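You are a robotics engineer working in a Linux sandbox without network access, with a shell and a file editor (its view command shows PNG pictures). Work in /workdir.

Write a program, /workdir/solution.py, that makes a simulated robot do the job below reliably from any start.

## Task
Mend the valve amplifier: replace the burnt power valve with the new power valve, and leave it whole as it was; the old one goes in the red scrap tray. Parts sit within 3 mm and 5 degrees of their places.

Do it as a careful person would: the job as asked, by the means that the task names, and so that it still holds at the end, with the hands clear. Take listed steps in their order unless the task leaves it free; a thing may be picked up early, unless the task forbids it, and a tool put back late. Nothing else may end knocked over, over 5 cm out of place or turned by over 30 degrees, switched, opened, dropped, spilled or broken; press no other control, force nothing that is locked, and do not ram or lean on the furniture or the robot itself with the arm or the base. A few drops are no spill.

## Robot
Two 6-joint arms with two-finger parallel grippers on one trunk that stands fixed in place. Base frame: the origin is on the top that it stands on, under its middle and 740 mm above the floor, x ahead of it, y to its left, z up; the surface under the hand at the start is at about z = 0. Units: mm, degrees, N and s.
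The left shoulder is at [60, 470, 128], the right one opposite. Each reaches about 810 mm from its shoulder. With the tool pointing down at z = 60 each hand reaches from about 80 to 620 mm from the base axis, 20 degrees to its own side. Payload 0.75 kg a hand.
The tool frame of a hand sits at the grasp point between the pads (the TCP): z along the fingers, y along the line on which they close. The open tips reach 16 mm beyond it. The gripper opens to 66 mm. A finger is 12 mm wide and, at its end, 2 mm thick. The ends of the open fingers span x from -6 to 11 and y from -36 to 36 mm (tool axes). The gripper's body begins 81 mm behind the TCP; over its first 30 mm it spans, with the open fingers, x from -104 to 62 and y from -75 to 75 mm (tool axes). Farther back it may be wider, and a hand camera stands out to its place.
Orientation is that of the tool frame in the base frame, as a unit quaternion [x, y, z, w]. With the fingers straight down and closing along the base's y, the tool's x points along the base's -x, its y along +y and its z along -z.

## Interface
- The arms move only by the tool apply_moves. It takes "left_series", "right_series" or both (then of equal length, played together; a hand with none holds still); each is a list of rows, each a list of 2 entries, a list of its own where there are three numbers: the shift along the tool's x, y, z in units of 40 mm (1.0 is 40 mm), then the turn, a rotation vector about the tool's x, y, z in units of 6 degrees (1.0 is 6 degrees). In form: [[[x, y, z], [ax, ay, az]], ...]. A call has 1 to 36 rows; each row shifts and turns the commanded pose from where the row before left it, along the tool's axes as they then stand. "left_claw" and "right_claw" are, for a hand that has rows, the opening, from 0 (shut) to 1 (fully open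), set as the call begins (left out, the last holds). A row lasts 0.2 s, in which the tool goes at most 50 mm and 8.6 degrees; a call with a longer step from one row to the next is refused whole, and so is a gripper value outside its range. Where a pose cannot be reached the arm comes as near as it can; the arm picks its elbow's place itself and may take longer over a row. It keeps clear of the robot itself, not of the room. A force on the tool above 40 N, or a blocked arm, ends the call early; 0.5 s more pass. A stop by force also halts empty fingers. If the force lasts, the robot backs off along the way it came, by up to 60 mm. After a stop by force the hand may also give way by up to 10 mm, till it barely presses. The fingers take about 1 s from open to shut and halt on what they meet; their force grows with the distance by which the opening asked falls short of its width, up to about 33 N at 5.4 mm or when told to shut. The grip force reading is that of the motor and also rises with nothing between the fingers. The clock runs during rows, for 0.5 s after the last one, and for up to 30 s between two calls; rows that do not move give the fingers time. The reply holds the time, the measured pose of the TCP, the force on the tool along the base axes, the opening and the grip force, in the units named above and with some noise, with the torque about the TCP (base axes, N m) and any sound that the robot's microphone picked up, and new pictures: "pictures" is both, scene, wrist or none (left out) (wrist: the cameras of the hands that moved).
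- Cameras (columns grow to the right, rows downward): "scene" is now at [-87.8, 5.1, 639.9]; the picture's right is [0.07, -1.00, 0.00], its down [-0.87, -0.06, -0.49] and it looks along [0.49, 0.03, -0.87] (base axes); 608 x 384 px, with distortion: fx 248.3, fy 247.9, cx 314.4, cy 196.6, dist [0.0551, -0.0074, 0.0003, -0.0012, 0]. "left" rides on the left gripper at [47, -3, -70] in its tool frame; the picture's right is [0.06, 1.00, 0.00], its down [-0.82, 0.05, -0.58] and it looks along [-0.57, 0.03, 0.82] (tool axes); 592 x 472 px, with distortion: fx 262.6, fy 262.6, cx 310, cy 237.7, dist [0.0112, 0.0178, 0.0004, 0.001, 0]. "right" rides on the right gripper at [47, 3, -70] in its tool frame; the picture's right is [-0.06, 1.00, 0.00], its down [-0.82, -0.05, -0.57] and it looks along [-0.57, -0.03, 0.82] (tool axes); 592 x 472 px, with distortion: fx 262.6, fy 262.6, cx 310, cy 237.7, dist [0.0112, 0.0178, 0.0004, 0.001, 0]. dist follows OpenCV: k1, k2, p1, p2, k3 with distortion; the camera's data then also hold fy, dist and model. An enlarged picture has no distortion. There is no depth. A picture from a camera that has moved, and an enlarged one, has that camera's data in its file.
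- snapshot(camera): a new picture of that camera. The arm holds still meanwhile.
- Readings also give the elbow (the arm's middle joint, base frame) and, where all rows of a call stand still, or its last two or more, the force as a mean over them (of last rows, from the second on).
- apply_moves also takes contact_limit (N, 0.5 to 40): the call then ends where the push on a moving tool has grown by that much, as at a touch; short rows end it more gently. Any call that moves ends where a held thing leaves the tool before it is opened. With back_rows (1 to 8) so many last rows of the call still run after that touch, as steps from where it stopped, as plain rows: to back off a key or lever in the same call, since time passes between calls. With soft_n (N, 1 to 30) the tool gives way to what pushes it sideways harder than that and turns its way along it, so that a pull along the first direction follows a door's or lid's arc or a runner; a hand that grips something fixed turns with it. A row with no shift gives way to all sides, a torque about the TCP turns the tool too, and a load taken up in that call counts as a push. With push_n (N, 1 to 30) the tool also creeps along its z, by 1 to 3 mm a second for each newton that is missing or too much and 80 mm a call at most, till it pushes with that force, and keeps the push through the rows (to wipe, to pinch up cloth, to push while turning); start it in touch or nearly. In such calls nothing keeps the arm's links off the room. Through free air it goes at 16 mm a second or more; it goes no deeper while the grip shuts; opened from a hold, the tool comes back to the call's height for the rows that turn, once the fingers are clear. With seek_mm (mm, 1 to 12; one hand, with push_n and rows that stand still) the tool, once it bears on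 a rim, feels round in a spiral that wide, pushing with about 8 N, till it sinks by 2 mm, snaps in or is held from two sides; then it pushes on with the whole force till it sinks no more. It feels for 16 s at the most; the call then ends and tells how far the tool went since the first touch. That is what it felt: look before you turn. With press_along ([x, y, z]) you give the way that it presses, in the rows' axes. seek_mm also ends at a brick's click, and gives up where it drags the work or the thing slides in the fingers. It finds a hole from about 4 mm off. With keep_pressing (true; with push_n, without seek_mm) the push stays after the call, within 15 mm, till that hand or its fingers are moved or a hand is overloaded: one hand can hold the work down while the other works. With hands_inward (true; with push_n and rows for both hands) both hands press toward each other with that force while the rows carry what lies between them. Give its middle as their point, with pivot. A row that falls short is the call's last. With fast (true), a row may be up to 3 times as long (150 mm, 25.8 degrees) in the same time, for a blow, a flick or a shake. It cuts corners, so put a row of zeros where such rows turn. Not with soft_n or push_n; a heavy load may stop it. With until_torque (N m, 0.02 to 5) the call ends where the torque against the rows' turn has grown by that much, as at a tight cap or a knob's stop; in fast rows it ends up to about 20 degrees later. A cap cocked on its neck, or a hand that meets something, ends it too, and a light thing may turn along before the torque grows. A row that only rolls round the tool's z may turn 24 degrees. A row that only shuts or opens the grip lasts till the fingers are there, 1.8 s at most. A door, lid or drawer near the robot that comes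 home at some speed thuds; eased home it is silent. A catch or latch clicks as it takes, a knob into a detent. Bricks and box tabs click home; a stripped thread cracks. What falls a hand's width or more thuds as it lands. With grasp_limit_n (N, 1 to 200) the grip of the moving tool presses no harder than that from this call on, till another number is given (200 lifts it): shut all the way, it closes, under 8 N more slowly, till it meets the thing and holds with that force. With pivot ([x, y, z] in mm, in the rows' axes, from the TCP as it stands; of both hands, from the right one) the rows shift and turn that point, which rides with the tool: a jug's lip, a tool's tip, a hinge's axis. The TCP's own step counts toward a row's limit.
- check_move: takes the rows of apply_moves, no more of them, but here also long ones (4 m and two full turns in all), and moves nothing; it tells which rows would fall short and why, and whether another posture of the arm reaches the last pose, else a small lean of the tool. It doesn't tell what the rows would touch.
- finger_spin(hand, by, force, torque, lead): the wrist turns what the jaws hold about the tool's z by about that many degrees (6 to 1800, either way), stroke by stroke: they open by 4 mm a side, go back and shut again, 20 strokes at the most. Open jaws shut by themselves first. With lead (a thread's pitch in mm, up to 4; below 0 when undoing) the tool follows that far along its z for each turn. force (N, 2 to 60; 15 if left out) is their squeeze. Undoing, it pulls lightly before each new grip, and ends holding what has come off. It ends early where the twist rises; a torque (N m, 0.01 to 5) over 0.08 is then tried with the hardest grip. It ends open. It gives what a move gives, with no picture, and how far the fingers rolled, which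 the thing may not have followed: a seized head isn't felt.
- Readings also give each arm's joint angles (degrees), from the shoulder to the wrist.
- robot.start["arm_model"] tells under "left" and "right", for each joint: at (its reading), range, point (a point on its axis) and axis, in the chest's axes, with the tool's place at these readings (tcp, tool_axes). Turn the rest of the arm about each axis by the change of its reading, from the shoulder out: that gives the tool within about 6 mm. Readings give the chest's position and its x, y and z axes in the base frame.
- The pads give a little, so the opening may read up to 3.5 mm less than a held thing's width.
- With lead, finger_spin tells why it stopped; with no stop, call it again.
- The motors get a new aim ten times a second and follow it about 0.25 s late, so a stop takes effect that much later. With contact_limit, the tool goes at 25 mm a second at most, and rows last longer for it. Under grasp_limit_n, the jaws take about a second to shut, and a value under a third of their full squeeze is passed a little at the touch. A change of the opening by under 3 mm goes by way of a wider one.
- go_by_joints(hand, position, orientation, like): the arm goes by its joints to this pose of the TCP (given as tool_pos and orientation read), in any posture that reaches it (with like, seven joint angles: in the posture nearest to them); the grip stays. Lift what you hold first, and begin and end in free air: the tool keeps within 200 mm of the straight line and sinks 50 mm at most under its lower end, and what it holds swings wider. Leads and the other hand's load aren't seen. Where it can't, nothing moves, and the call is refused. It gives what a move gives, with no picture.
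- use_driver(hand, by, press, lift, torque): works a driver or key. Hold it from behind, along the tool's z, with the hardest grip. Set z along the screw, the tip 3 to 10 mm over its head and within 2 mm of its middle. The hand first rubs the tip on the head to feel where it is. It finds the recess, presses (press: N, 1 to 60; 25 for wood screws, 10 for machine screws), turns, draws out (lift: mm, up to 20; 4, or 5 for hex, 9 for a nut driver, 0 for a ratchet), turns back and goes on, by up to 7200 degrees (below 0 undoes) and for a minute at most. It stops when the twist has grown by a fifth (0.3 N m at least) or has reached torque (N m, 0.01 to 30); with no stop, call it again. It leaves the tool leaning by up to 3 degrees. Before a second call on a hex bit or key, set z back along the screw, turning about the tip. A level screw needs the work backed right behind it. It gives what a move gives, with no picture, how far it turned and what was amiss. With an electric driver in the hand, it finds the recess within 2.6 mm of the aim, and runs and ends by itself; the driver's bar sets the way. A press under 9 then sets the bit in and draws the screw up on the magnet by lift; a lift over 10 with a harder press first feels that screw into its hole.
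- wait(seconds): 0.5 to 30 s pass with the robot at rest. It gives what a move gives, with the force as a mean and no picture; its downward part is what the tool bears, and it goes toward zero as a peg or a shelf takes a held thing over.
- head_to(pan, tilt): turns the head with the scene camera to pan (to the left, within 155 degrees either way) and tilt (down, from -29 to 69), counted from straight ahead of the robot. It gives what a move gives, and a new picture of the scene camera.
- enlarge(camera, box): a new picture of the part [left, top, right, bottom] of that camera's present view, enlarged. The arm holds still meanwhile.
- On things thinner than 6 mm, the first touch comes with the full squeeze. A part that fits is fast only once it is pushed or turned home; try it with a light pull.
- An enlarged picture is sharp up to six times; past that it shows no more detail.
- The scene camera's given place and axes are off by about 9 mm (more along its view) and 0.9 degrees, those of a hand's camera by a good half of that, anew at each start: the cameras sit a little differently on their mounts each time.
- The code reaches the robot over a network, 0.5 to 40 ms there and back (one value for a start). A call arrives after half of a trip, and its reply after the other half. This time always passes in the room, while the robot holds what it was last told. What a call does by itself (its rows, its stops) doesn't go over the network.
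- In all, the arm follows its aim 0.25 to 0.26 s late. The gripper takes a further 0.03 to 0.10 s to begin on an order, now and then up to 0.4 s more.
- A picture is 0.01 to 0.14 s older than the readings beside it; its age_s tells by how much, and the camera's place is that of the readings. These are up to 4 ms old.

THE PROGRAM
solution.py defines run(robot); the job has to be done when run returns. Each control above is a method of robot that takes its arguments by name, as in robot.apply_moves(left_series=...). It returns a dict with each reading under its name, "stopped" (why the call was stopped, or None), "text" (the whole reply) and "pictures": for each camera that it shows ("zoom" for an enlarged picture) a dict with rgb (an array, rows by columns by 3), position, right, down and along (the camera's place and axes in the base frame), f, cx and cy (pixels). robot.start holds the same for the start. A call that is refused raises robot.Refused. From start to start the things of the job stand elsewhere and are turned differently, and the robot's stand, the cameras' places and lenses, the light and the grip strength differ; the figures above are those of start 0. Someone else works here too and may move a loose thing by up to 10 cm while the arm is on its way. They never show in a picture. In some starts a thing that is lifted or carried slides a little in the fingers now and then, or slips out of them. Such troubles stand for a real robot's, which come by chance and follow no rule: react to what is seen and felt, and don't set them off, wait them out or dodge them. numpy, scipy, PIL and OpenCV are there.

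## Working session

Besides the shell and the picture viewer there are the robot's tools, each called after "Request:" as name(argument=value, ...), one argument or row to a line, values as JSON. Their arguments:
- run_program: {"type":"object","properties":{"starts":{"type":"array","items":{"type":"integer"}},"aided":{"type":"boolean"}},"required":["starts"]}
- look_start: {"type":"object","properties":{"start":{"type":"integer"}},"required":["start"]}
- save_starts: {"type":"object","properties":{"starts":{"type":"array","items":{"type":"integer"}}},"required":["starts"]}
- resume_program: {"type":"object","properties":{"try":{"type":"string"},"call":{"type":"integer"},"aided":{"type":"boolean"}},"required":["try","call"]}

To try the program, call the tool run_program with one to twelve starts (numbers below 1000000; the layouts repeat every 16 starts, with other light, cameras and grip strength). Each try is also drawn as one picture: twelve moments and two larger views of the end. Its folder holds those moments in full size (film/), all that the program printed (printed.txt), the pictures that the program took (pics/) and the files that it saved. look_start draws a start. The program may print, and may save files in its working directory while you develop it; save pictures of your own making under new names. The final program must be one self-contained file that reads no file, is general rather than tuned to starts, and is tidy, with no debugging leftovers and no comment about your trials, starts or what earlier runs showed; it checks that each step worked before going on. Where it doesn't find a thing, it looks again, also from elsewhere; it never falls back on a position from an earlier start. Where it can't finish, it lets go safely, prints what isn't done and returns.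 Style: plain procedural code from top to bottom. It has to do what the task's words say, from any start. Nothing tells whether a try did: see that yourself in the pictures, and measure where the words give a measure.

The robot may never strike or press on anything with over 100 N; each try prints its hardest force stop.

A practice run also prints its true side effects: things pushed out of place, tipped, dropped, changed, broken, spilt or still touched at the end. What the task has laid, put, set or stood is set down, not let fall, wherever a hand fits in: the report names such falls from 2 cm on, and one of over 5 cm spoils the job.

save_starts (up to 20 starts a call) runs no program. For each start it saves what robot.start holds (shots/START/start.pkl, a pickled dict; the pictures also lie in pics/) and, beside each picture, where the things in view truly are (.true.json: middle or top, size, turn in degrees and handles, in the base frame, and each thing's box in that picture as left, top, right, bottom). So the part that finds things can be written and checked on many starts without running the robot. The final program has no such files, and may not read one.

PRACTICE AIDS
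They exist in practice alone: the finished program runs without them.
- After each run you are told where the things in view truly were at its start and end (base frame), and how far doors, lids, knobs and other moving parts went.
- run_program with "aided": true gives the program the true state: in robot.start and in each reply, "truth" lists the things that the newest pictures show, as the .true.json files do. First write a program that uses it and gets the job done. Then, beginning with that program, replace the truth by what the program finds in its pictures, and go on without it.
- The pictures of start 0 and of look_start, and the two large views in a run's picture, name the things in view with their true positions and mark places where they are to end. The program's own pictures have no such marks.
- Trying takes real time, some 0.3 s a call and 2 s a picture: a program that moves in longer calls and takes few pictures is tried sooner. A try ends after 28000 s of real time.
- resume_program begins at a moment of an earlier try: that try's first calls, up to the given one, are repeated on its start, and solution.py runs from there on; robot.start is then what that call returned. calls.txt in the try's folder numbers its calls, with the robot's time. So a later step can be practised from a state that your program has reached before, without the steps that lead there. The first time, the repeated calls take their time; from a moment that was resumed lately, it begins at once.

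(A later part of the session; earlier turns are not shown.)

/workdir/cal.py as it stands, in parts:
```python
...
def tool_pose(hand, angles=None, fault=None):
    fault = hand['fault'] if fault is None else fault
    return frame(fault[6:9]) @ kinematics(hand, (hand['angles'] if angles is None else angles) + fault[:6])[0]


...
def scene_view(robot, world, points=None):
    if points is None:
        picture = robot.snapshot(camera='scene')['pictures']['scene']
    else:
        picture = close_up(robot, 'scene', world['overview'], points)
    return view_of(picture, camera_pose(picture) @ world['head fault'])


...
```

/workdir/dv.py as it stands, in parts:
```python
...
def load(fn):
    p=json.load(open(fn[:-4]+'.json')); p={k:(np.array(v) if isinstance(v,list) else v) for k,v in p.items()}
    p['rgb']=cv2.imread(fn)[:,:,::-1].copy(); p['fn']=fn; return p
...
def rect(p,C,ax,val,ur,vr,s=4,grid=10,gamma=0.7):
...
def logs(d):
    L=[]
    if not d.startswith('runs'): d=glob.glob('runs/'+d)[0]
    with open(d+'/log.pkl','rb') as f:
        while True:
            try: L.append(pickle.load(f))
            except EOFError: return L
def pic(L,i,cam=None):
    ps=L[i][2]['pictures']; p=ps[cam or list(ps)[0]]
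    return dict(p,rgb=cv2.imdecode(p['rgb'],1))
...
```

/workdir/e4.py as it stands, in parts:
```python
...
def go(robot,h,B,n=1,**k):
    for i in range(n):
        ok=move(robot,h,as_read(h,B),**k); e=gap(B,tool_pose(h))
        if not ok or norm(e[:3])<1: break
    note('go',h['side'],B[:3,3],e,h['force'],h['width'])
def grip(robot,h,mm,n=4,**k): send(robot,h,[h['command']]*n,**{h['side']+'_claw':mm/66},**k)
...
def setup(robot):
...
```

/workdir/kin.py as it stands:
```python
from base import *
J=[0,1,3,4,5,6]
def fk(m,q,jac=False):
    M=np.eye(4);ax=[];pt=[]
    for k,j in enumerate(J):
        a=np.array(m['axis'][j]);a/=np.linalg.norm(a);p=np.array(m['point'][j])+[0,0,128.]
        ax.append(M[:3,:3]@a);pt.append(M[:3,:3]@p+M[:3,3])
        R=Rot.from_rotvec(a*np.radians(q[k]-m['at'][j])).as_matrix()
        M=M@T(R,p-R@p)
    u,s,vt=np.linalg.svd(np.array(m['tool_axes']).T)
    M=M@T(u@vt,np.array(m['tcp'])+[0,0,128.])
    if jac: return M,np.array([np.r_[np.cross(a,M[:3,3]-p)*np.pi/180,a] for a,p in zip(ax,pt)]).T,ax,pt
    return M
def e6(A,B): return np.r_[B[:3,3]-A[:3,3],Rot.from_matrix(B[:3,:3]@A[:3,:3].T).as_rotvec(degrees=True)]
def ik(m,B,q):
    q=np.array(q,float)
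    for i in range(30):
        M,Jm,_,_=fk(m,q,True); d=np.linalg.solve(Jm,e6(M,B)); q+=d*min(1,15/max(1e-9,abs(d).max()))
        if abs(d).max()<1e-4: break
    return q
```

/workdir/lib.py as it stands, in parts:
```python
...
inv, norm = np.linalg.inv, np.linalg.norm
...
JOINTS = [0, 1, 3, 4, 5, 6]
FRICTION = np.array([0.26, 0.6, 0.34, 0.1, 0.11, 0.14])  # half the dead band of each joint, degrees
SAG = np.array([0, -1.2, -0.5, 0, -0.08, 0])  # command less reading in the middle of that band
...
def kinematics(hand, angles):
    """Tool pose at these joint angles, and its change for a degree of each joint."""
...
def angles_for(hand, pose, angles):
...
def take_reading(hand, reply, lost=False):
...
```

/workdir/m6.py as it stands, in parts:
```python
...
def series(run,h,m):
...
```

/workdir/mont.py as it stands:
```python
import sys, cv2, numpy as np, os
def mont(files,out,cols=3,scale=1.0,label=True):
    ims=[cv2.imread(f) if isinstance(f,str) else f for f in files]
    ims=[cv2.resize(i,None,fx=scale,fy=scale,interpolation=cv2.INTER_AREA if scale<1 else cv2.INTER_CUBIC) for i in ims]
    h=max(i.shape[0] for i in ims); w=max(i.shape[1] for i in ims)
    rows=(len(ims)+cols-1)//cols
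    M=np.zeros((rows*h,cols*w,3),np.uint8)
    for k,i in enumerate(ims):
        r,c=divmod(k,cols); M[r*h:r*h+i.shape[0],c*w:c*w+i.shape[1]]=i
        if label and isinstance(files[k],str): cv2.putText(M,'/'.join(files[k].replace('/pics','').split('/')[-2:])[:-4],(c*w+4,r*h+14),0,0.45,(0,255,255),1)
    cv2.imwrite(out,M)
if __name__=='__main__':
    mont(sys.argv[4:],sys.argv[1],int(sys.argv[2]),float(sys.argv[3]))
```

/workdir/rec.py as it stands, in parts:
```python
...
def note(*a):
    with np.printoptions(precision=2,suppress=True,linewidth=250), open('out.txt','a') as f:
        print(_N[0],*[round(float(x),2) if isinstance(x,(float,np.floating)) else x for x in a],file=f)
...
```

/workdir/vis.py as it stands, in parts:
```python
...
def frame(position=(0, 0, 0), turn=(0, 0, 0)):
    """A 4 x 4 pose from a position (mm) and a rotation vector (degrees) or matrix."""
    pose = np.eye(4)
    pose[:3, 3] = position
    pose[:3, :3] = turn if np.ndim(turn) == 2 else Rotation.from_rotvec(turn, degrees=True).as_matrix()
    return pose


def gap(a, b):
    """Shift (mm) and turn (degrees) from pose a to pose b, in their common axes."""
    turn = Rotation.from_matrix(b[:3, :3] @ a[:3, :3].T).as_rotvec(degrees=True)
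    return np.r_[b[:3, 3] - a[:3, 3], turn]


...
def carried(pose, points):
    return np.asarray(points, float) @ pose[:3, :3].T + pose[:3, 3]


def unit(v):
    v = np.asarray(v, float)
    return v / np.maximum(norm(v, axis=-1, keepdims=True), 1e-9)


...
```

View /workdir/v/m.png

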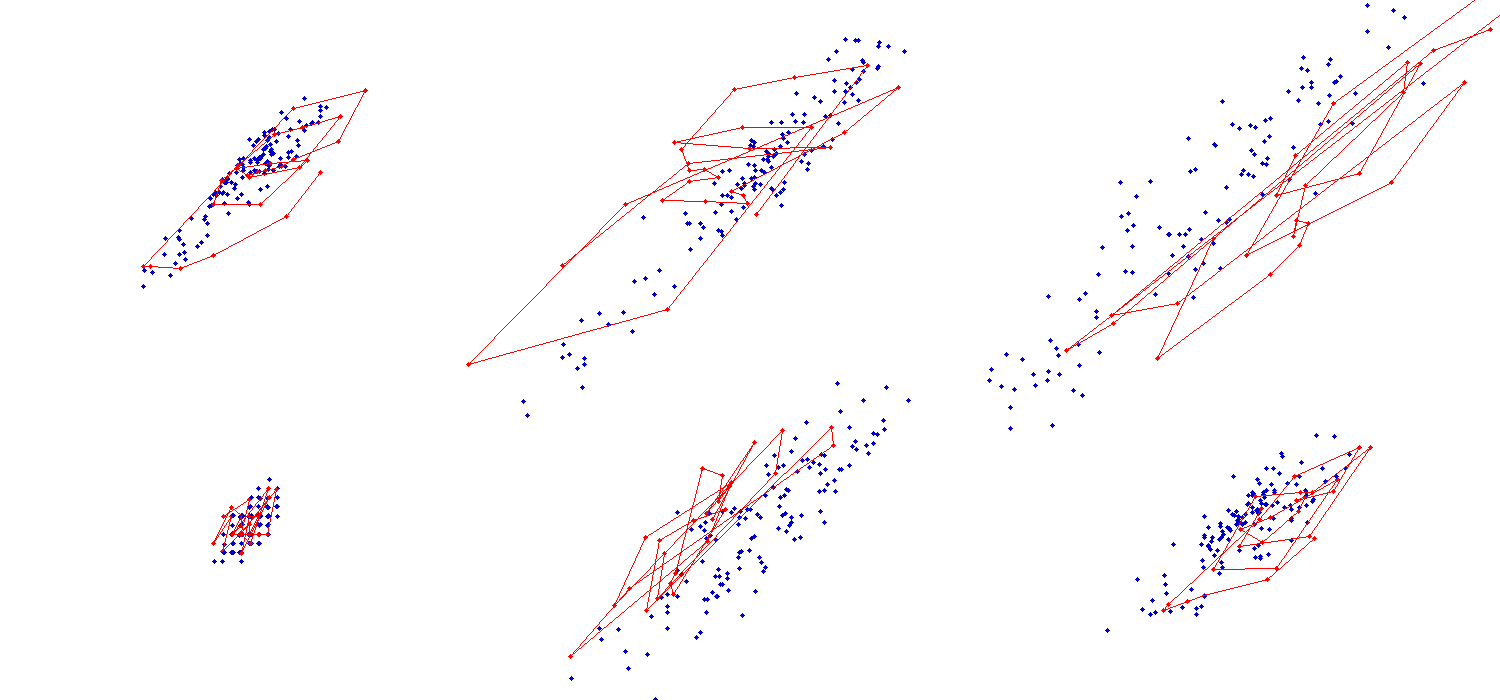

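```bash
cd /workdir && cat > m7.py <<'EOF'
from m6 import *
m=logs('008*')[0][2]['arm_model'];L=logs('008*')
D=series('008*','right',m);R=dict(side='right',model=m['right'],chest=np.array([0,0,128.]))
im=np.full((900,1500,3),255,np.uint8)
C=np.array([d[3][-1] for d in D[1:]]);Q=np.array([d[2] for d in D[1:]])
G=np.array([gap(kinematics(R,q)[0],kinematics(R,c)[0]) for c,q in zip(C,Q)])
for j in range(6):
  for ox,Y in ((0,(C-Q)[:,j]*60),(750,G[:,j]*(10 if j<3 else 60))):
    oy=75+150*j;Y=Y-Y[:26].mean();cv2.line(im,(ox,oy),(ox+720,oy),(180,180,180))
    for k in range(0,158,26): cv2.line(im,(ox+int(k*4.5),0),(ox+int(k*4.5),900),(200,200,200))
    cv2.polylines(im,[np.int32(np.c_[ox+np.arange(len(Y))*4.5,oy-Y])],False,(200,0,0) if j%2 else (0,0,200),1,cv2.LINE_AA)
cv2.imwrite('v/m.png',im)
EOF
python3 m7.py && echo ok
```

```text
ok
```

View /workdir/v/m.png

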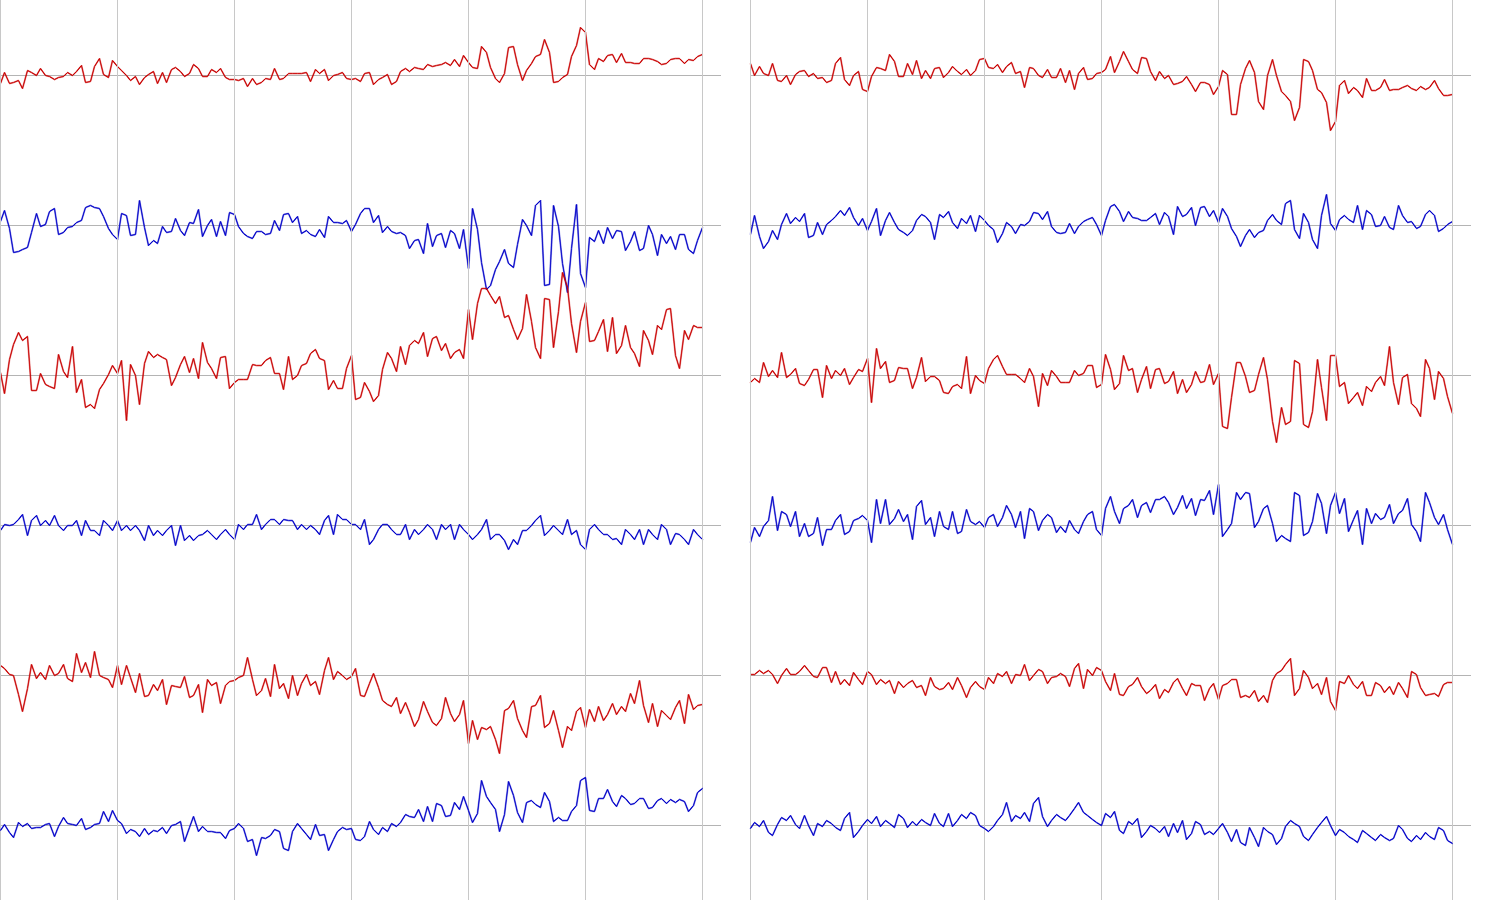

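```bash
cd /workdir && cat > m7.py <<'EOF'
from m6 import *
m=logs('008*')[0][2]['arm_model'];L=logs('008*')
def ser(mode):
    R=dict(side='right',model=m['right'],chest=np.array([0,0,128.]));out=[]
    for i,(n,k,o) in enumerate(L):
        if 'command' not in R: take_reading(R,o,True);C=kinematics(R,R['command'])[0];q1=R['angles'];continue
        q0=q1;q1=np.array(o['right_joint angles'])[JOINTS];cs=[angles_for(R,C,q0)]
        for s,w in k.get('right_series',[]):
            s,w=np.array(s),np.array(w)
            if mode=='r2': s,w=s.round(2),w.round(2)
            if mode=='r3': s,w=s.round(3),w.round(3)
            if mode=='tf': C=C@frame(turn=w*6)@frame(s*40)
            elif mode=='tw': C=C@frame(turn=w*3)@frame(s*40,w*3)
            else: C=C@frame(s*40,w*6)
            cs.append(angles_for(R,C,cs[-1]))
        out.append((q0,q1,np.array(cs)))
    return out[3:]
for mode in ('plain','r2','tf','tw'):
    D=ser(mode);res=[]
    for j in range(6):
        def f(p):
            r=[]
            for q0,q1,cs in D:
                q=q0[j]
                for c in cs[1:,j]-p[0]: q=np.clip(q,c-abs(p[1]),c+abs(p[1]))
                r.append(q-q1[j])
            return np.array(r[:128])
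        s=least_squares(f,[SAG[j],FRICTION[j]]);res.append([*s.x,s.fun.std(),s.fun[:76].std(),np.diff(s.fun).std()/1.414])
    print(mode);print(np.array(res).T)
EOF
python3 m7.py
```

```text
plain
[[ 0.14 -1.53 -0.5  -0.14 -0.38  0.09]
 [ 0.33  0.73  0.47  0.1   0.23  0.29]
 [ 0.12  0.2   0.41  0.11  0.32  0.19]
 [ 0.09  0.17  0.28  0.11  0.22  0.13]
 [ 0.08  0.17  0.24  0.11  0.21  0.13]]
r2
[[-0.36 -0.99 -1.11  0.82 -0.86 -0.08]
 [ 0.35  2.13  3.85  0.63  2.09  0.74]
 [ 0.17  0.67  1.28  0.2   0.66  0.27]
 [ 0.19  0.68  1.38  0.2   0.66  0.22]
 [ 0.1   0.58  1.26  0.23  0.65  0.24]]
tf
[[ -0.67 -23.65  26.45  -0.29  -5.27   4.61]
 [  8.97  20.85  24.25   0.12   4.19   3.58]
 [  0.3    0.8    1.42   0.15   0.66   0.31]
 [  0.32   0.88   1.56   0.13   0.67   0.29]
 [  0.29   0.81   1.43   0.12   0.66   0.32]]
tw
[[  1.76 -13.36  15.71  -0.19  -4.65   1.89]
 [  1.32  11.65  15.22   0.06   4.15   1.25]
 [  0.27   0.78   1.4    0.12   0.7    0.29]
 [  0.26   0.88   1.56   0.1    0.75   0.26]
 [  0.25   0.79   1.4    0.1    0.7    0.28]]
```

```bash
cd /workdir && python3 -c "
from dv import *
L=logs('008*');m=L[0][2]['arm_model']
for s in m:
  for k,v in m[s].items(): print(s,k,np.round(v,2).tolist())
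print(L[0][2].keys());print({k:v for k,v in L[0][2]['pictures']['right'].items() if k!='rgb'})
print([k for k in L[110][2].keys()])
"; python3 - <<'EOF'
import sys;sys.path.insert(0,'/workdir')
import os;os.chdir('/workdir')
from m6 import *
m=logs('006*')[0][2]['arm_model']
for h in ('left','right'):
  R=dict(side=h,model=m[h],chest=np.array([0,0,128.]))
  D=[d for d in series('006*',h,m) if len(d[3])>8]
  for i,q0,q1,cs,F,t in D: print(h[0],i,kinematics(R,q1)[1][2,[1,2,4]],(cs[-1]-q1),np.sign(cs[-2]-cs[-1])[[1,2]])
EOF
```

```text
left at [60.45, 24.96, 0.0, 35.53, 0.16, 120.76, 60.19]
left range [[-175.0, 175.0], [-104.0, 70.0], [0.0, 0.0], [2.0, 178.0], [-175.0, 175.0], [-105.0, 126.0], [-175.0, 175.0]]
left point [[60.0, 470.0, -48.0], [60.0, 470.0, 0.0], [60.0, 470.0, 0.0], [149.1, 312.9, 246.9], [234.9, 161.5, 345.4], [277.8, 85.8, 394.7], [276.5, 87.7, 289.9]]
left axis [[0.0, 0.0, -1.0], [0.87, 0.49, 0.0], [0.0, 0.0, 0.0], [0.87, 0.49, 0.0], [-0.43, 0.76, -0.49], [0.87, 0.49, -0.0], [0.01, -0.02, 1.0]]
l 1 [-6.87 -5.08  0.  ] [ 0.08 -1.56 -0.26  0.09 -0.02 -0.24] [-1.  1.]
l 13 [-7.67 -5.04  0.03] [-0.04 -1.2  -0.92 -0.12 -0.19 -0.18] [ 1. -1.]
l 15 [-8.8  -5.87 -0.73] [ 0.01 -1.18 -0.91 -0.05 -0.35 -0.27] [ 1. -1.]
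l 17 [-8.8  -5.9  -0.76] [ 0.1  -1.23 -0.87  0.03 -0.07  0.04] [-1.  1.]
l 19 [-4.87 -5.01  0.11] [ 0.13 -0.5  -0.54  0.44 -0.27 -0.23] [-1. -1.]
r 6 [-6.82 -5.07  0.02] [-0.26 -1.   -1.11  0.2   0.02 -0.67] [1. 1.]
r 20 [-6.77 -5.15  0.01] [ 0.27 -0.91 -1.24 -0.25 -0.08  0.15] [ 1. -1.]
r 22 [-8.03 -6.09 -0.88] [ 0.12 -1.19 -0.82 -0.25 -0.25 -0.06] [1. 1.]
r 24 [-7.99 -6.11 -0.9 ] [ 0.06 -1.   -1.17 -0.07  0.21  0.14] [-1.  1.]
r 26 [-4.95 -5.16 -0.03] [-0.02 -0.74 -0.4   0.22 -0.27 -0.19] [ 1. -1.]
r 31 [-8.07 -5.61 -0.4 ] [-0.11 -1.27 -0.81  0.    0.04 -0.2 ] [ 1. -1.]
r 48 [-8.05 -5.64 -0.41] [-0.16 -1.9  -1.28  0.07 -0.03  0.04] [-1. -1.]
r 50 [-8.04 -5.53 -0.48] [-0.13 -1.4  -1.06 -0.06 -0.25  0.24] [ 1. -1.]
r 53 [-8.58 -5.02 -0.18] [ 0.04 -1.59 -1.78  0.39  0.7  -0.16] [ 1. -1.]
r 54 [-8.58 -5.35 -0.14] [ 0.02 -1.49 -1.31  0.46  0.39 -0.18] [1. 1.]
r 63 [-8.56 -5.23 -0.17] [-0.17 -1.22 -1.02  0.34  0.08 -0.18] [ 1. -1.]
r 66 [-8.1  -5.19  0.02] [-0.1  -1.73 -0.03  0.01 -0.5   0.24] [ 1. -1.]
r 71 [-8.09 -5.15 -0.01] [-0.09 -1.13 -1.05  0.02  0.09 -0.36] [1. 1.]
r 92 [-8.08 -5.24 -0.01] [ 0.15 -1.61 -0.87  0.03  0.06 -0.29] [-1. -1.]Traceback (most recent call last):
  File "<string>", line 5, in <module>
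    for k,v in m[s].items(): print(s,k,np.round(v,2).tolist())
                                       ~~~~~~~~^^^^^
    return _wrapfunc(a, 'round', decimals=decimals, out=out)
    return _wrapit(obj, method, *args, **kwds)
    result = getattr(arr, method)(*args, **kwds)
numpy._core._exceptions._UFuncOutputCastingError: Cannot cast ufunc 'multiply' output from dtype('float64') to dtype('bool') with casting rule 'same_kind'
```

```bash
cd /workdir && mkdir -p old && cp *.py old/ && cat > e7.py <<'EOF'
def run(robot):
    H,W=setup(robot);A=W['amp'];R=H['right'];out=[]
    def snap():
        v=scene_view(robot,W,carried(tool_pose(R),np.array(list(itertools.product((-110,80),(-85,85),(-210,20))))))
        out.append((v,tool_pose(R),R['width']))
    eye=W['overview']['pose'][:3,3];P=np.array([430,20,200.]);d=unit(P+[0,-90,0]-eye);z=unit(np.cross([0,0,1],d));u=np.cross(d,z)
    grip(robot,R,28)
    q=R['angles']
    for roll in (0,90,180):
        B=frame(P,np.c_[d,np.cross(z,d),z])@frame(turn=(0,0,roll-90))
        go(robot,R,B);note(R['angles']);snap()
    _pk.dump(out,open('shape.pkl','wb'))
EOF
sed '/^def run/,$d' e4.py > e4s.py; cat vis.py vis2.py parts.py stripe.py arm.py cal.py e4s.py e7.py rec.py > solution.py
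```

```text
(no output)
```

Request:
run_program(
  starts=[0],
  aided=true,
)

```text
start 0: the program ran to its end; ended at 66 s after 33 calls; force stops 0; side effects: none; picture: runs/009_start0/film.png
truly, at the start (base frame, mm): grey valve amplifier middle [237.0, 24.0, 67.0], turned -70.0 degrees; red driver valve middle [174.0, 65.0, 90.0], turned -70.0 degrees; new power valve middle [211.0, -300.0, 46.0], turned 166.0 degrees; brown rectifier valve middle [216.0, -47.0, 94.0], turned -70.0 degrees; black valve cage middle [195.0, 9.0, 118.0], turned -70.0 degrees; burnt power valve middle [195.0, 9.0, 98.0], turned -70.0 degrees; red scrap tray top [210.0, 296.0, 4.0], turned -90.0 degrees; wooden valve holder middle [178.0, -212.0, 12.0], turned -97.0 degrees; red scrap tray middle [210.0, 296.0, 15.0], turned -90.0 degrees
truly, at the end (base frame, mm): grey valve amplifier middle [237.0, 24.0, 67.0], turned -70.0 degrees; red driver valve middle [174.0, 65.0, 90.0], turned -70.0 degrees; new power valve middle [211.0, -300.0, 46.0], turned 166.0 degrees; brown rectifier valve middle [216.0, -47.0, 94.0], turned -70.0 degrees; black valve cage middle [195.0, 9.0, 118.0], turned -70.0 degrees; burnt power valve middle [195.0, 9.0, 98.0], turned -70.0 degrees; red scrap tray top [210.0, 296.0, 4.0], turned -90.0 degrees; red scrap tray middle [210.0, 296.0, 15.0], turned -90.0 degrees; blue polishing cloth middle [472.0, 488.0, 1.0], its own corners [[344.0, 619.0, 2.0], [340.0, 370.0, 1.0], [592.0, 362.0, 1.0], [596.0, 612.0, 1.0]], 100% lying open; wooden valve holder middle [178.0, -212.0, 12.0], turned -97.0 degrees; red t-shirt middle [512.0, -373.0, 44.0], its own corners (two of the hem, then the upper outer ends) [[418.0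, -380.0, 3.0], [522.0, -354.0, 2.0], [431.0, -501.0, 12.0], [443.0, -313.0, 1.0]], the middle of its top edge [622.0, -405.0, 5.0], 12% lying open
```

```bash
cd /workdir && tail -12 runs/009*/out.txt; cat > m8.py <<'EOF'
from dv import *
from lib import *
out=pickle.load(open(glob.glob('runs/009*/shape.pkl')[0],'rb'));ims=[]
for v,Tl,w in out:
    C=inv(Tl)@v['pose'];ax=int(np.argmax(abs(C[:2,3])));print(C[:3,3],ax)
    p=dict(rgb=v['rgb'].astype(np.uint8),f=v['f'][0],cx=v['c'][0],cy=v['c'][1])
    ims.append(rect(p,C,ax,0,(-120,100),(-220,30),s=2.8,grid=20,gamma=.55))
mont(ims,'v/m.png',3)
EOF
python3 m8.py
```

```text
23 fix [0.97] [ 2.6   1.06  0.34  0.15 -0.4  -0.05] [0.51 0.57 0.47 0.29 0.23 0.12]
24 go right [212.63   7.53 250.  ] [ 1.7   0.09 -0.12 -0.2   0.13  0.23] [-2.9 -8.1 -4.8] 66.0
25 fix [0.93] [-2.17 -0.01 -0.39 -0.07 -0.07 -0.03] [0.4  0.48 0.41 0.23 0.18 0.11]
25 [ 0.29 -0.11 -0.26  1.33 -1.93 -2.79  0.08  4.88  0.74  2.43 -0.23 -0.38  0.14  0.26  0.05]
26 go right [ 330. -380.  290.] [-0.46  0.4   1.88 -0.09 -1.04 -0.43] [-1.6 -0.5 -2.9] 66.0
28 go right [430.  20. 200.] [ 3.75 -0.85 -5.23 -0.64 -0.21 -0.3 ] [-0.2  0.1 -0.5] 28.1
28 [ 39.52  29.11  94.71 119.96  52.94  87.6 ]
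30 go right [430.  20. 200.] [ 1.74 -1.43 -4.01 -0.19 -1.87 -0.22] [ 3.6  2.4 -0.5] 28.1
30 [ 39.61  28.95  95.24 120.79  53.58 175.26]
32   ! apply_moves None ['right hand out of reach, approached as far as the arm can: row 1 (row 1: joint 6 at its end (1 is at the shoulder); short by 3.0 mm and 6.0 degrees)']
32 go right [430.  20. 200.] [  3.11  -2.29  -5.21 -13.62 -90.04  -0.76] [ 6.2  4.6 -1.3] 28.1
32 [ 39.62  28.94  95.57 121.63  53.31 175.34]
[  12.92 -681.26  -96.15] 1
[-679.2   -32.65  -89.18] 0
[-680.73  -23.71  -94.03] 0
```

View /workdir/v/m.png

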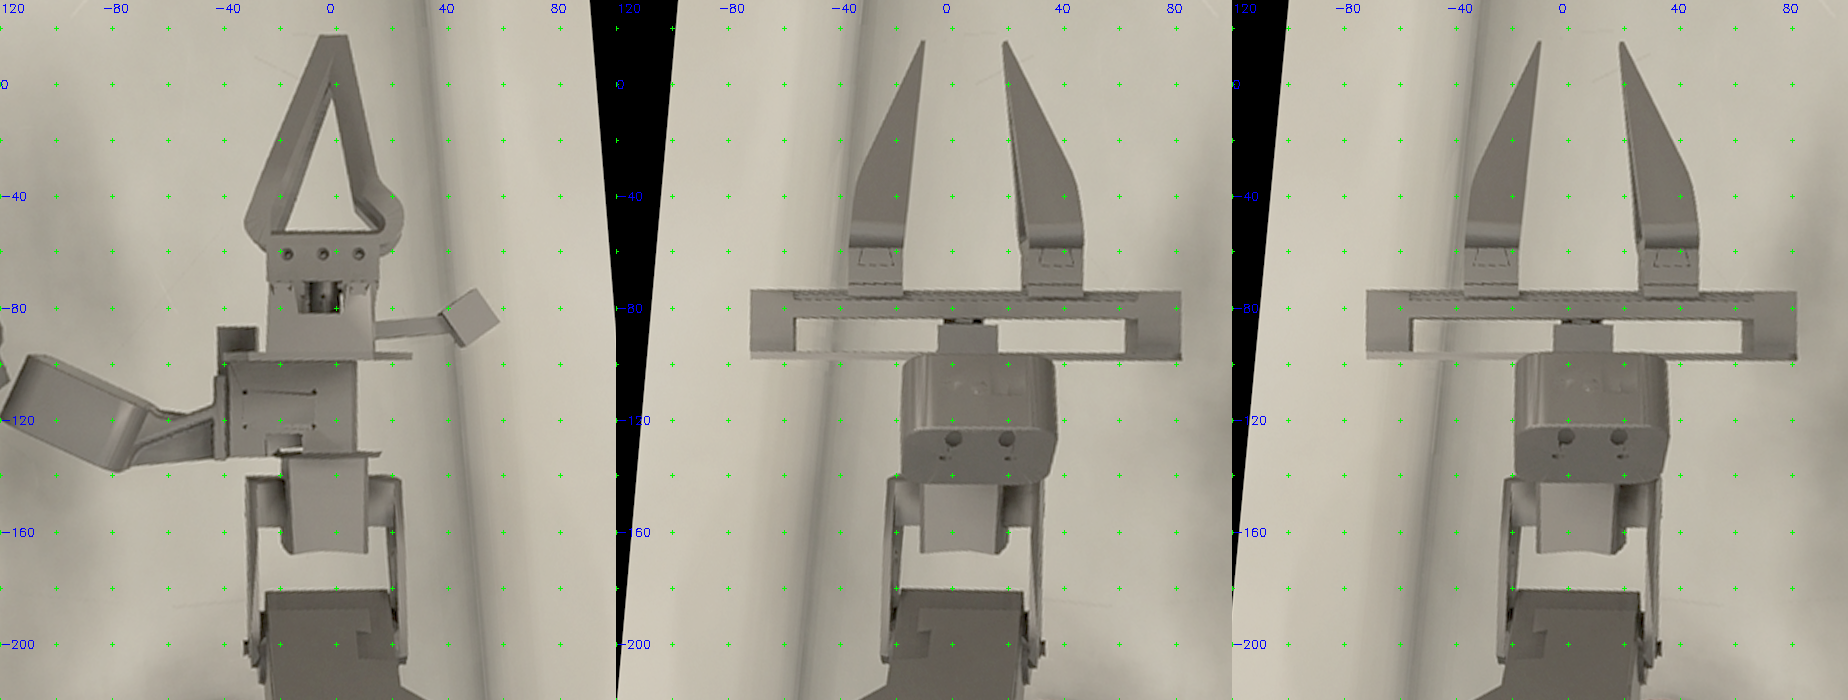

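```bash
cd /workdir && python3 -c "
from dv import *
L=logs('006*');ims=[pic(L,i)['rgb'][:,:,::-1] for i in (27,28,29)]+[cv2.imread(f'runs/002_start14/pics/00{n}_zoom.png') for n in (5,6,7)]
mont(ims,'v/m.png',3,.9)" && echo ok
```

```text
ok
```

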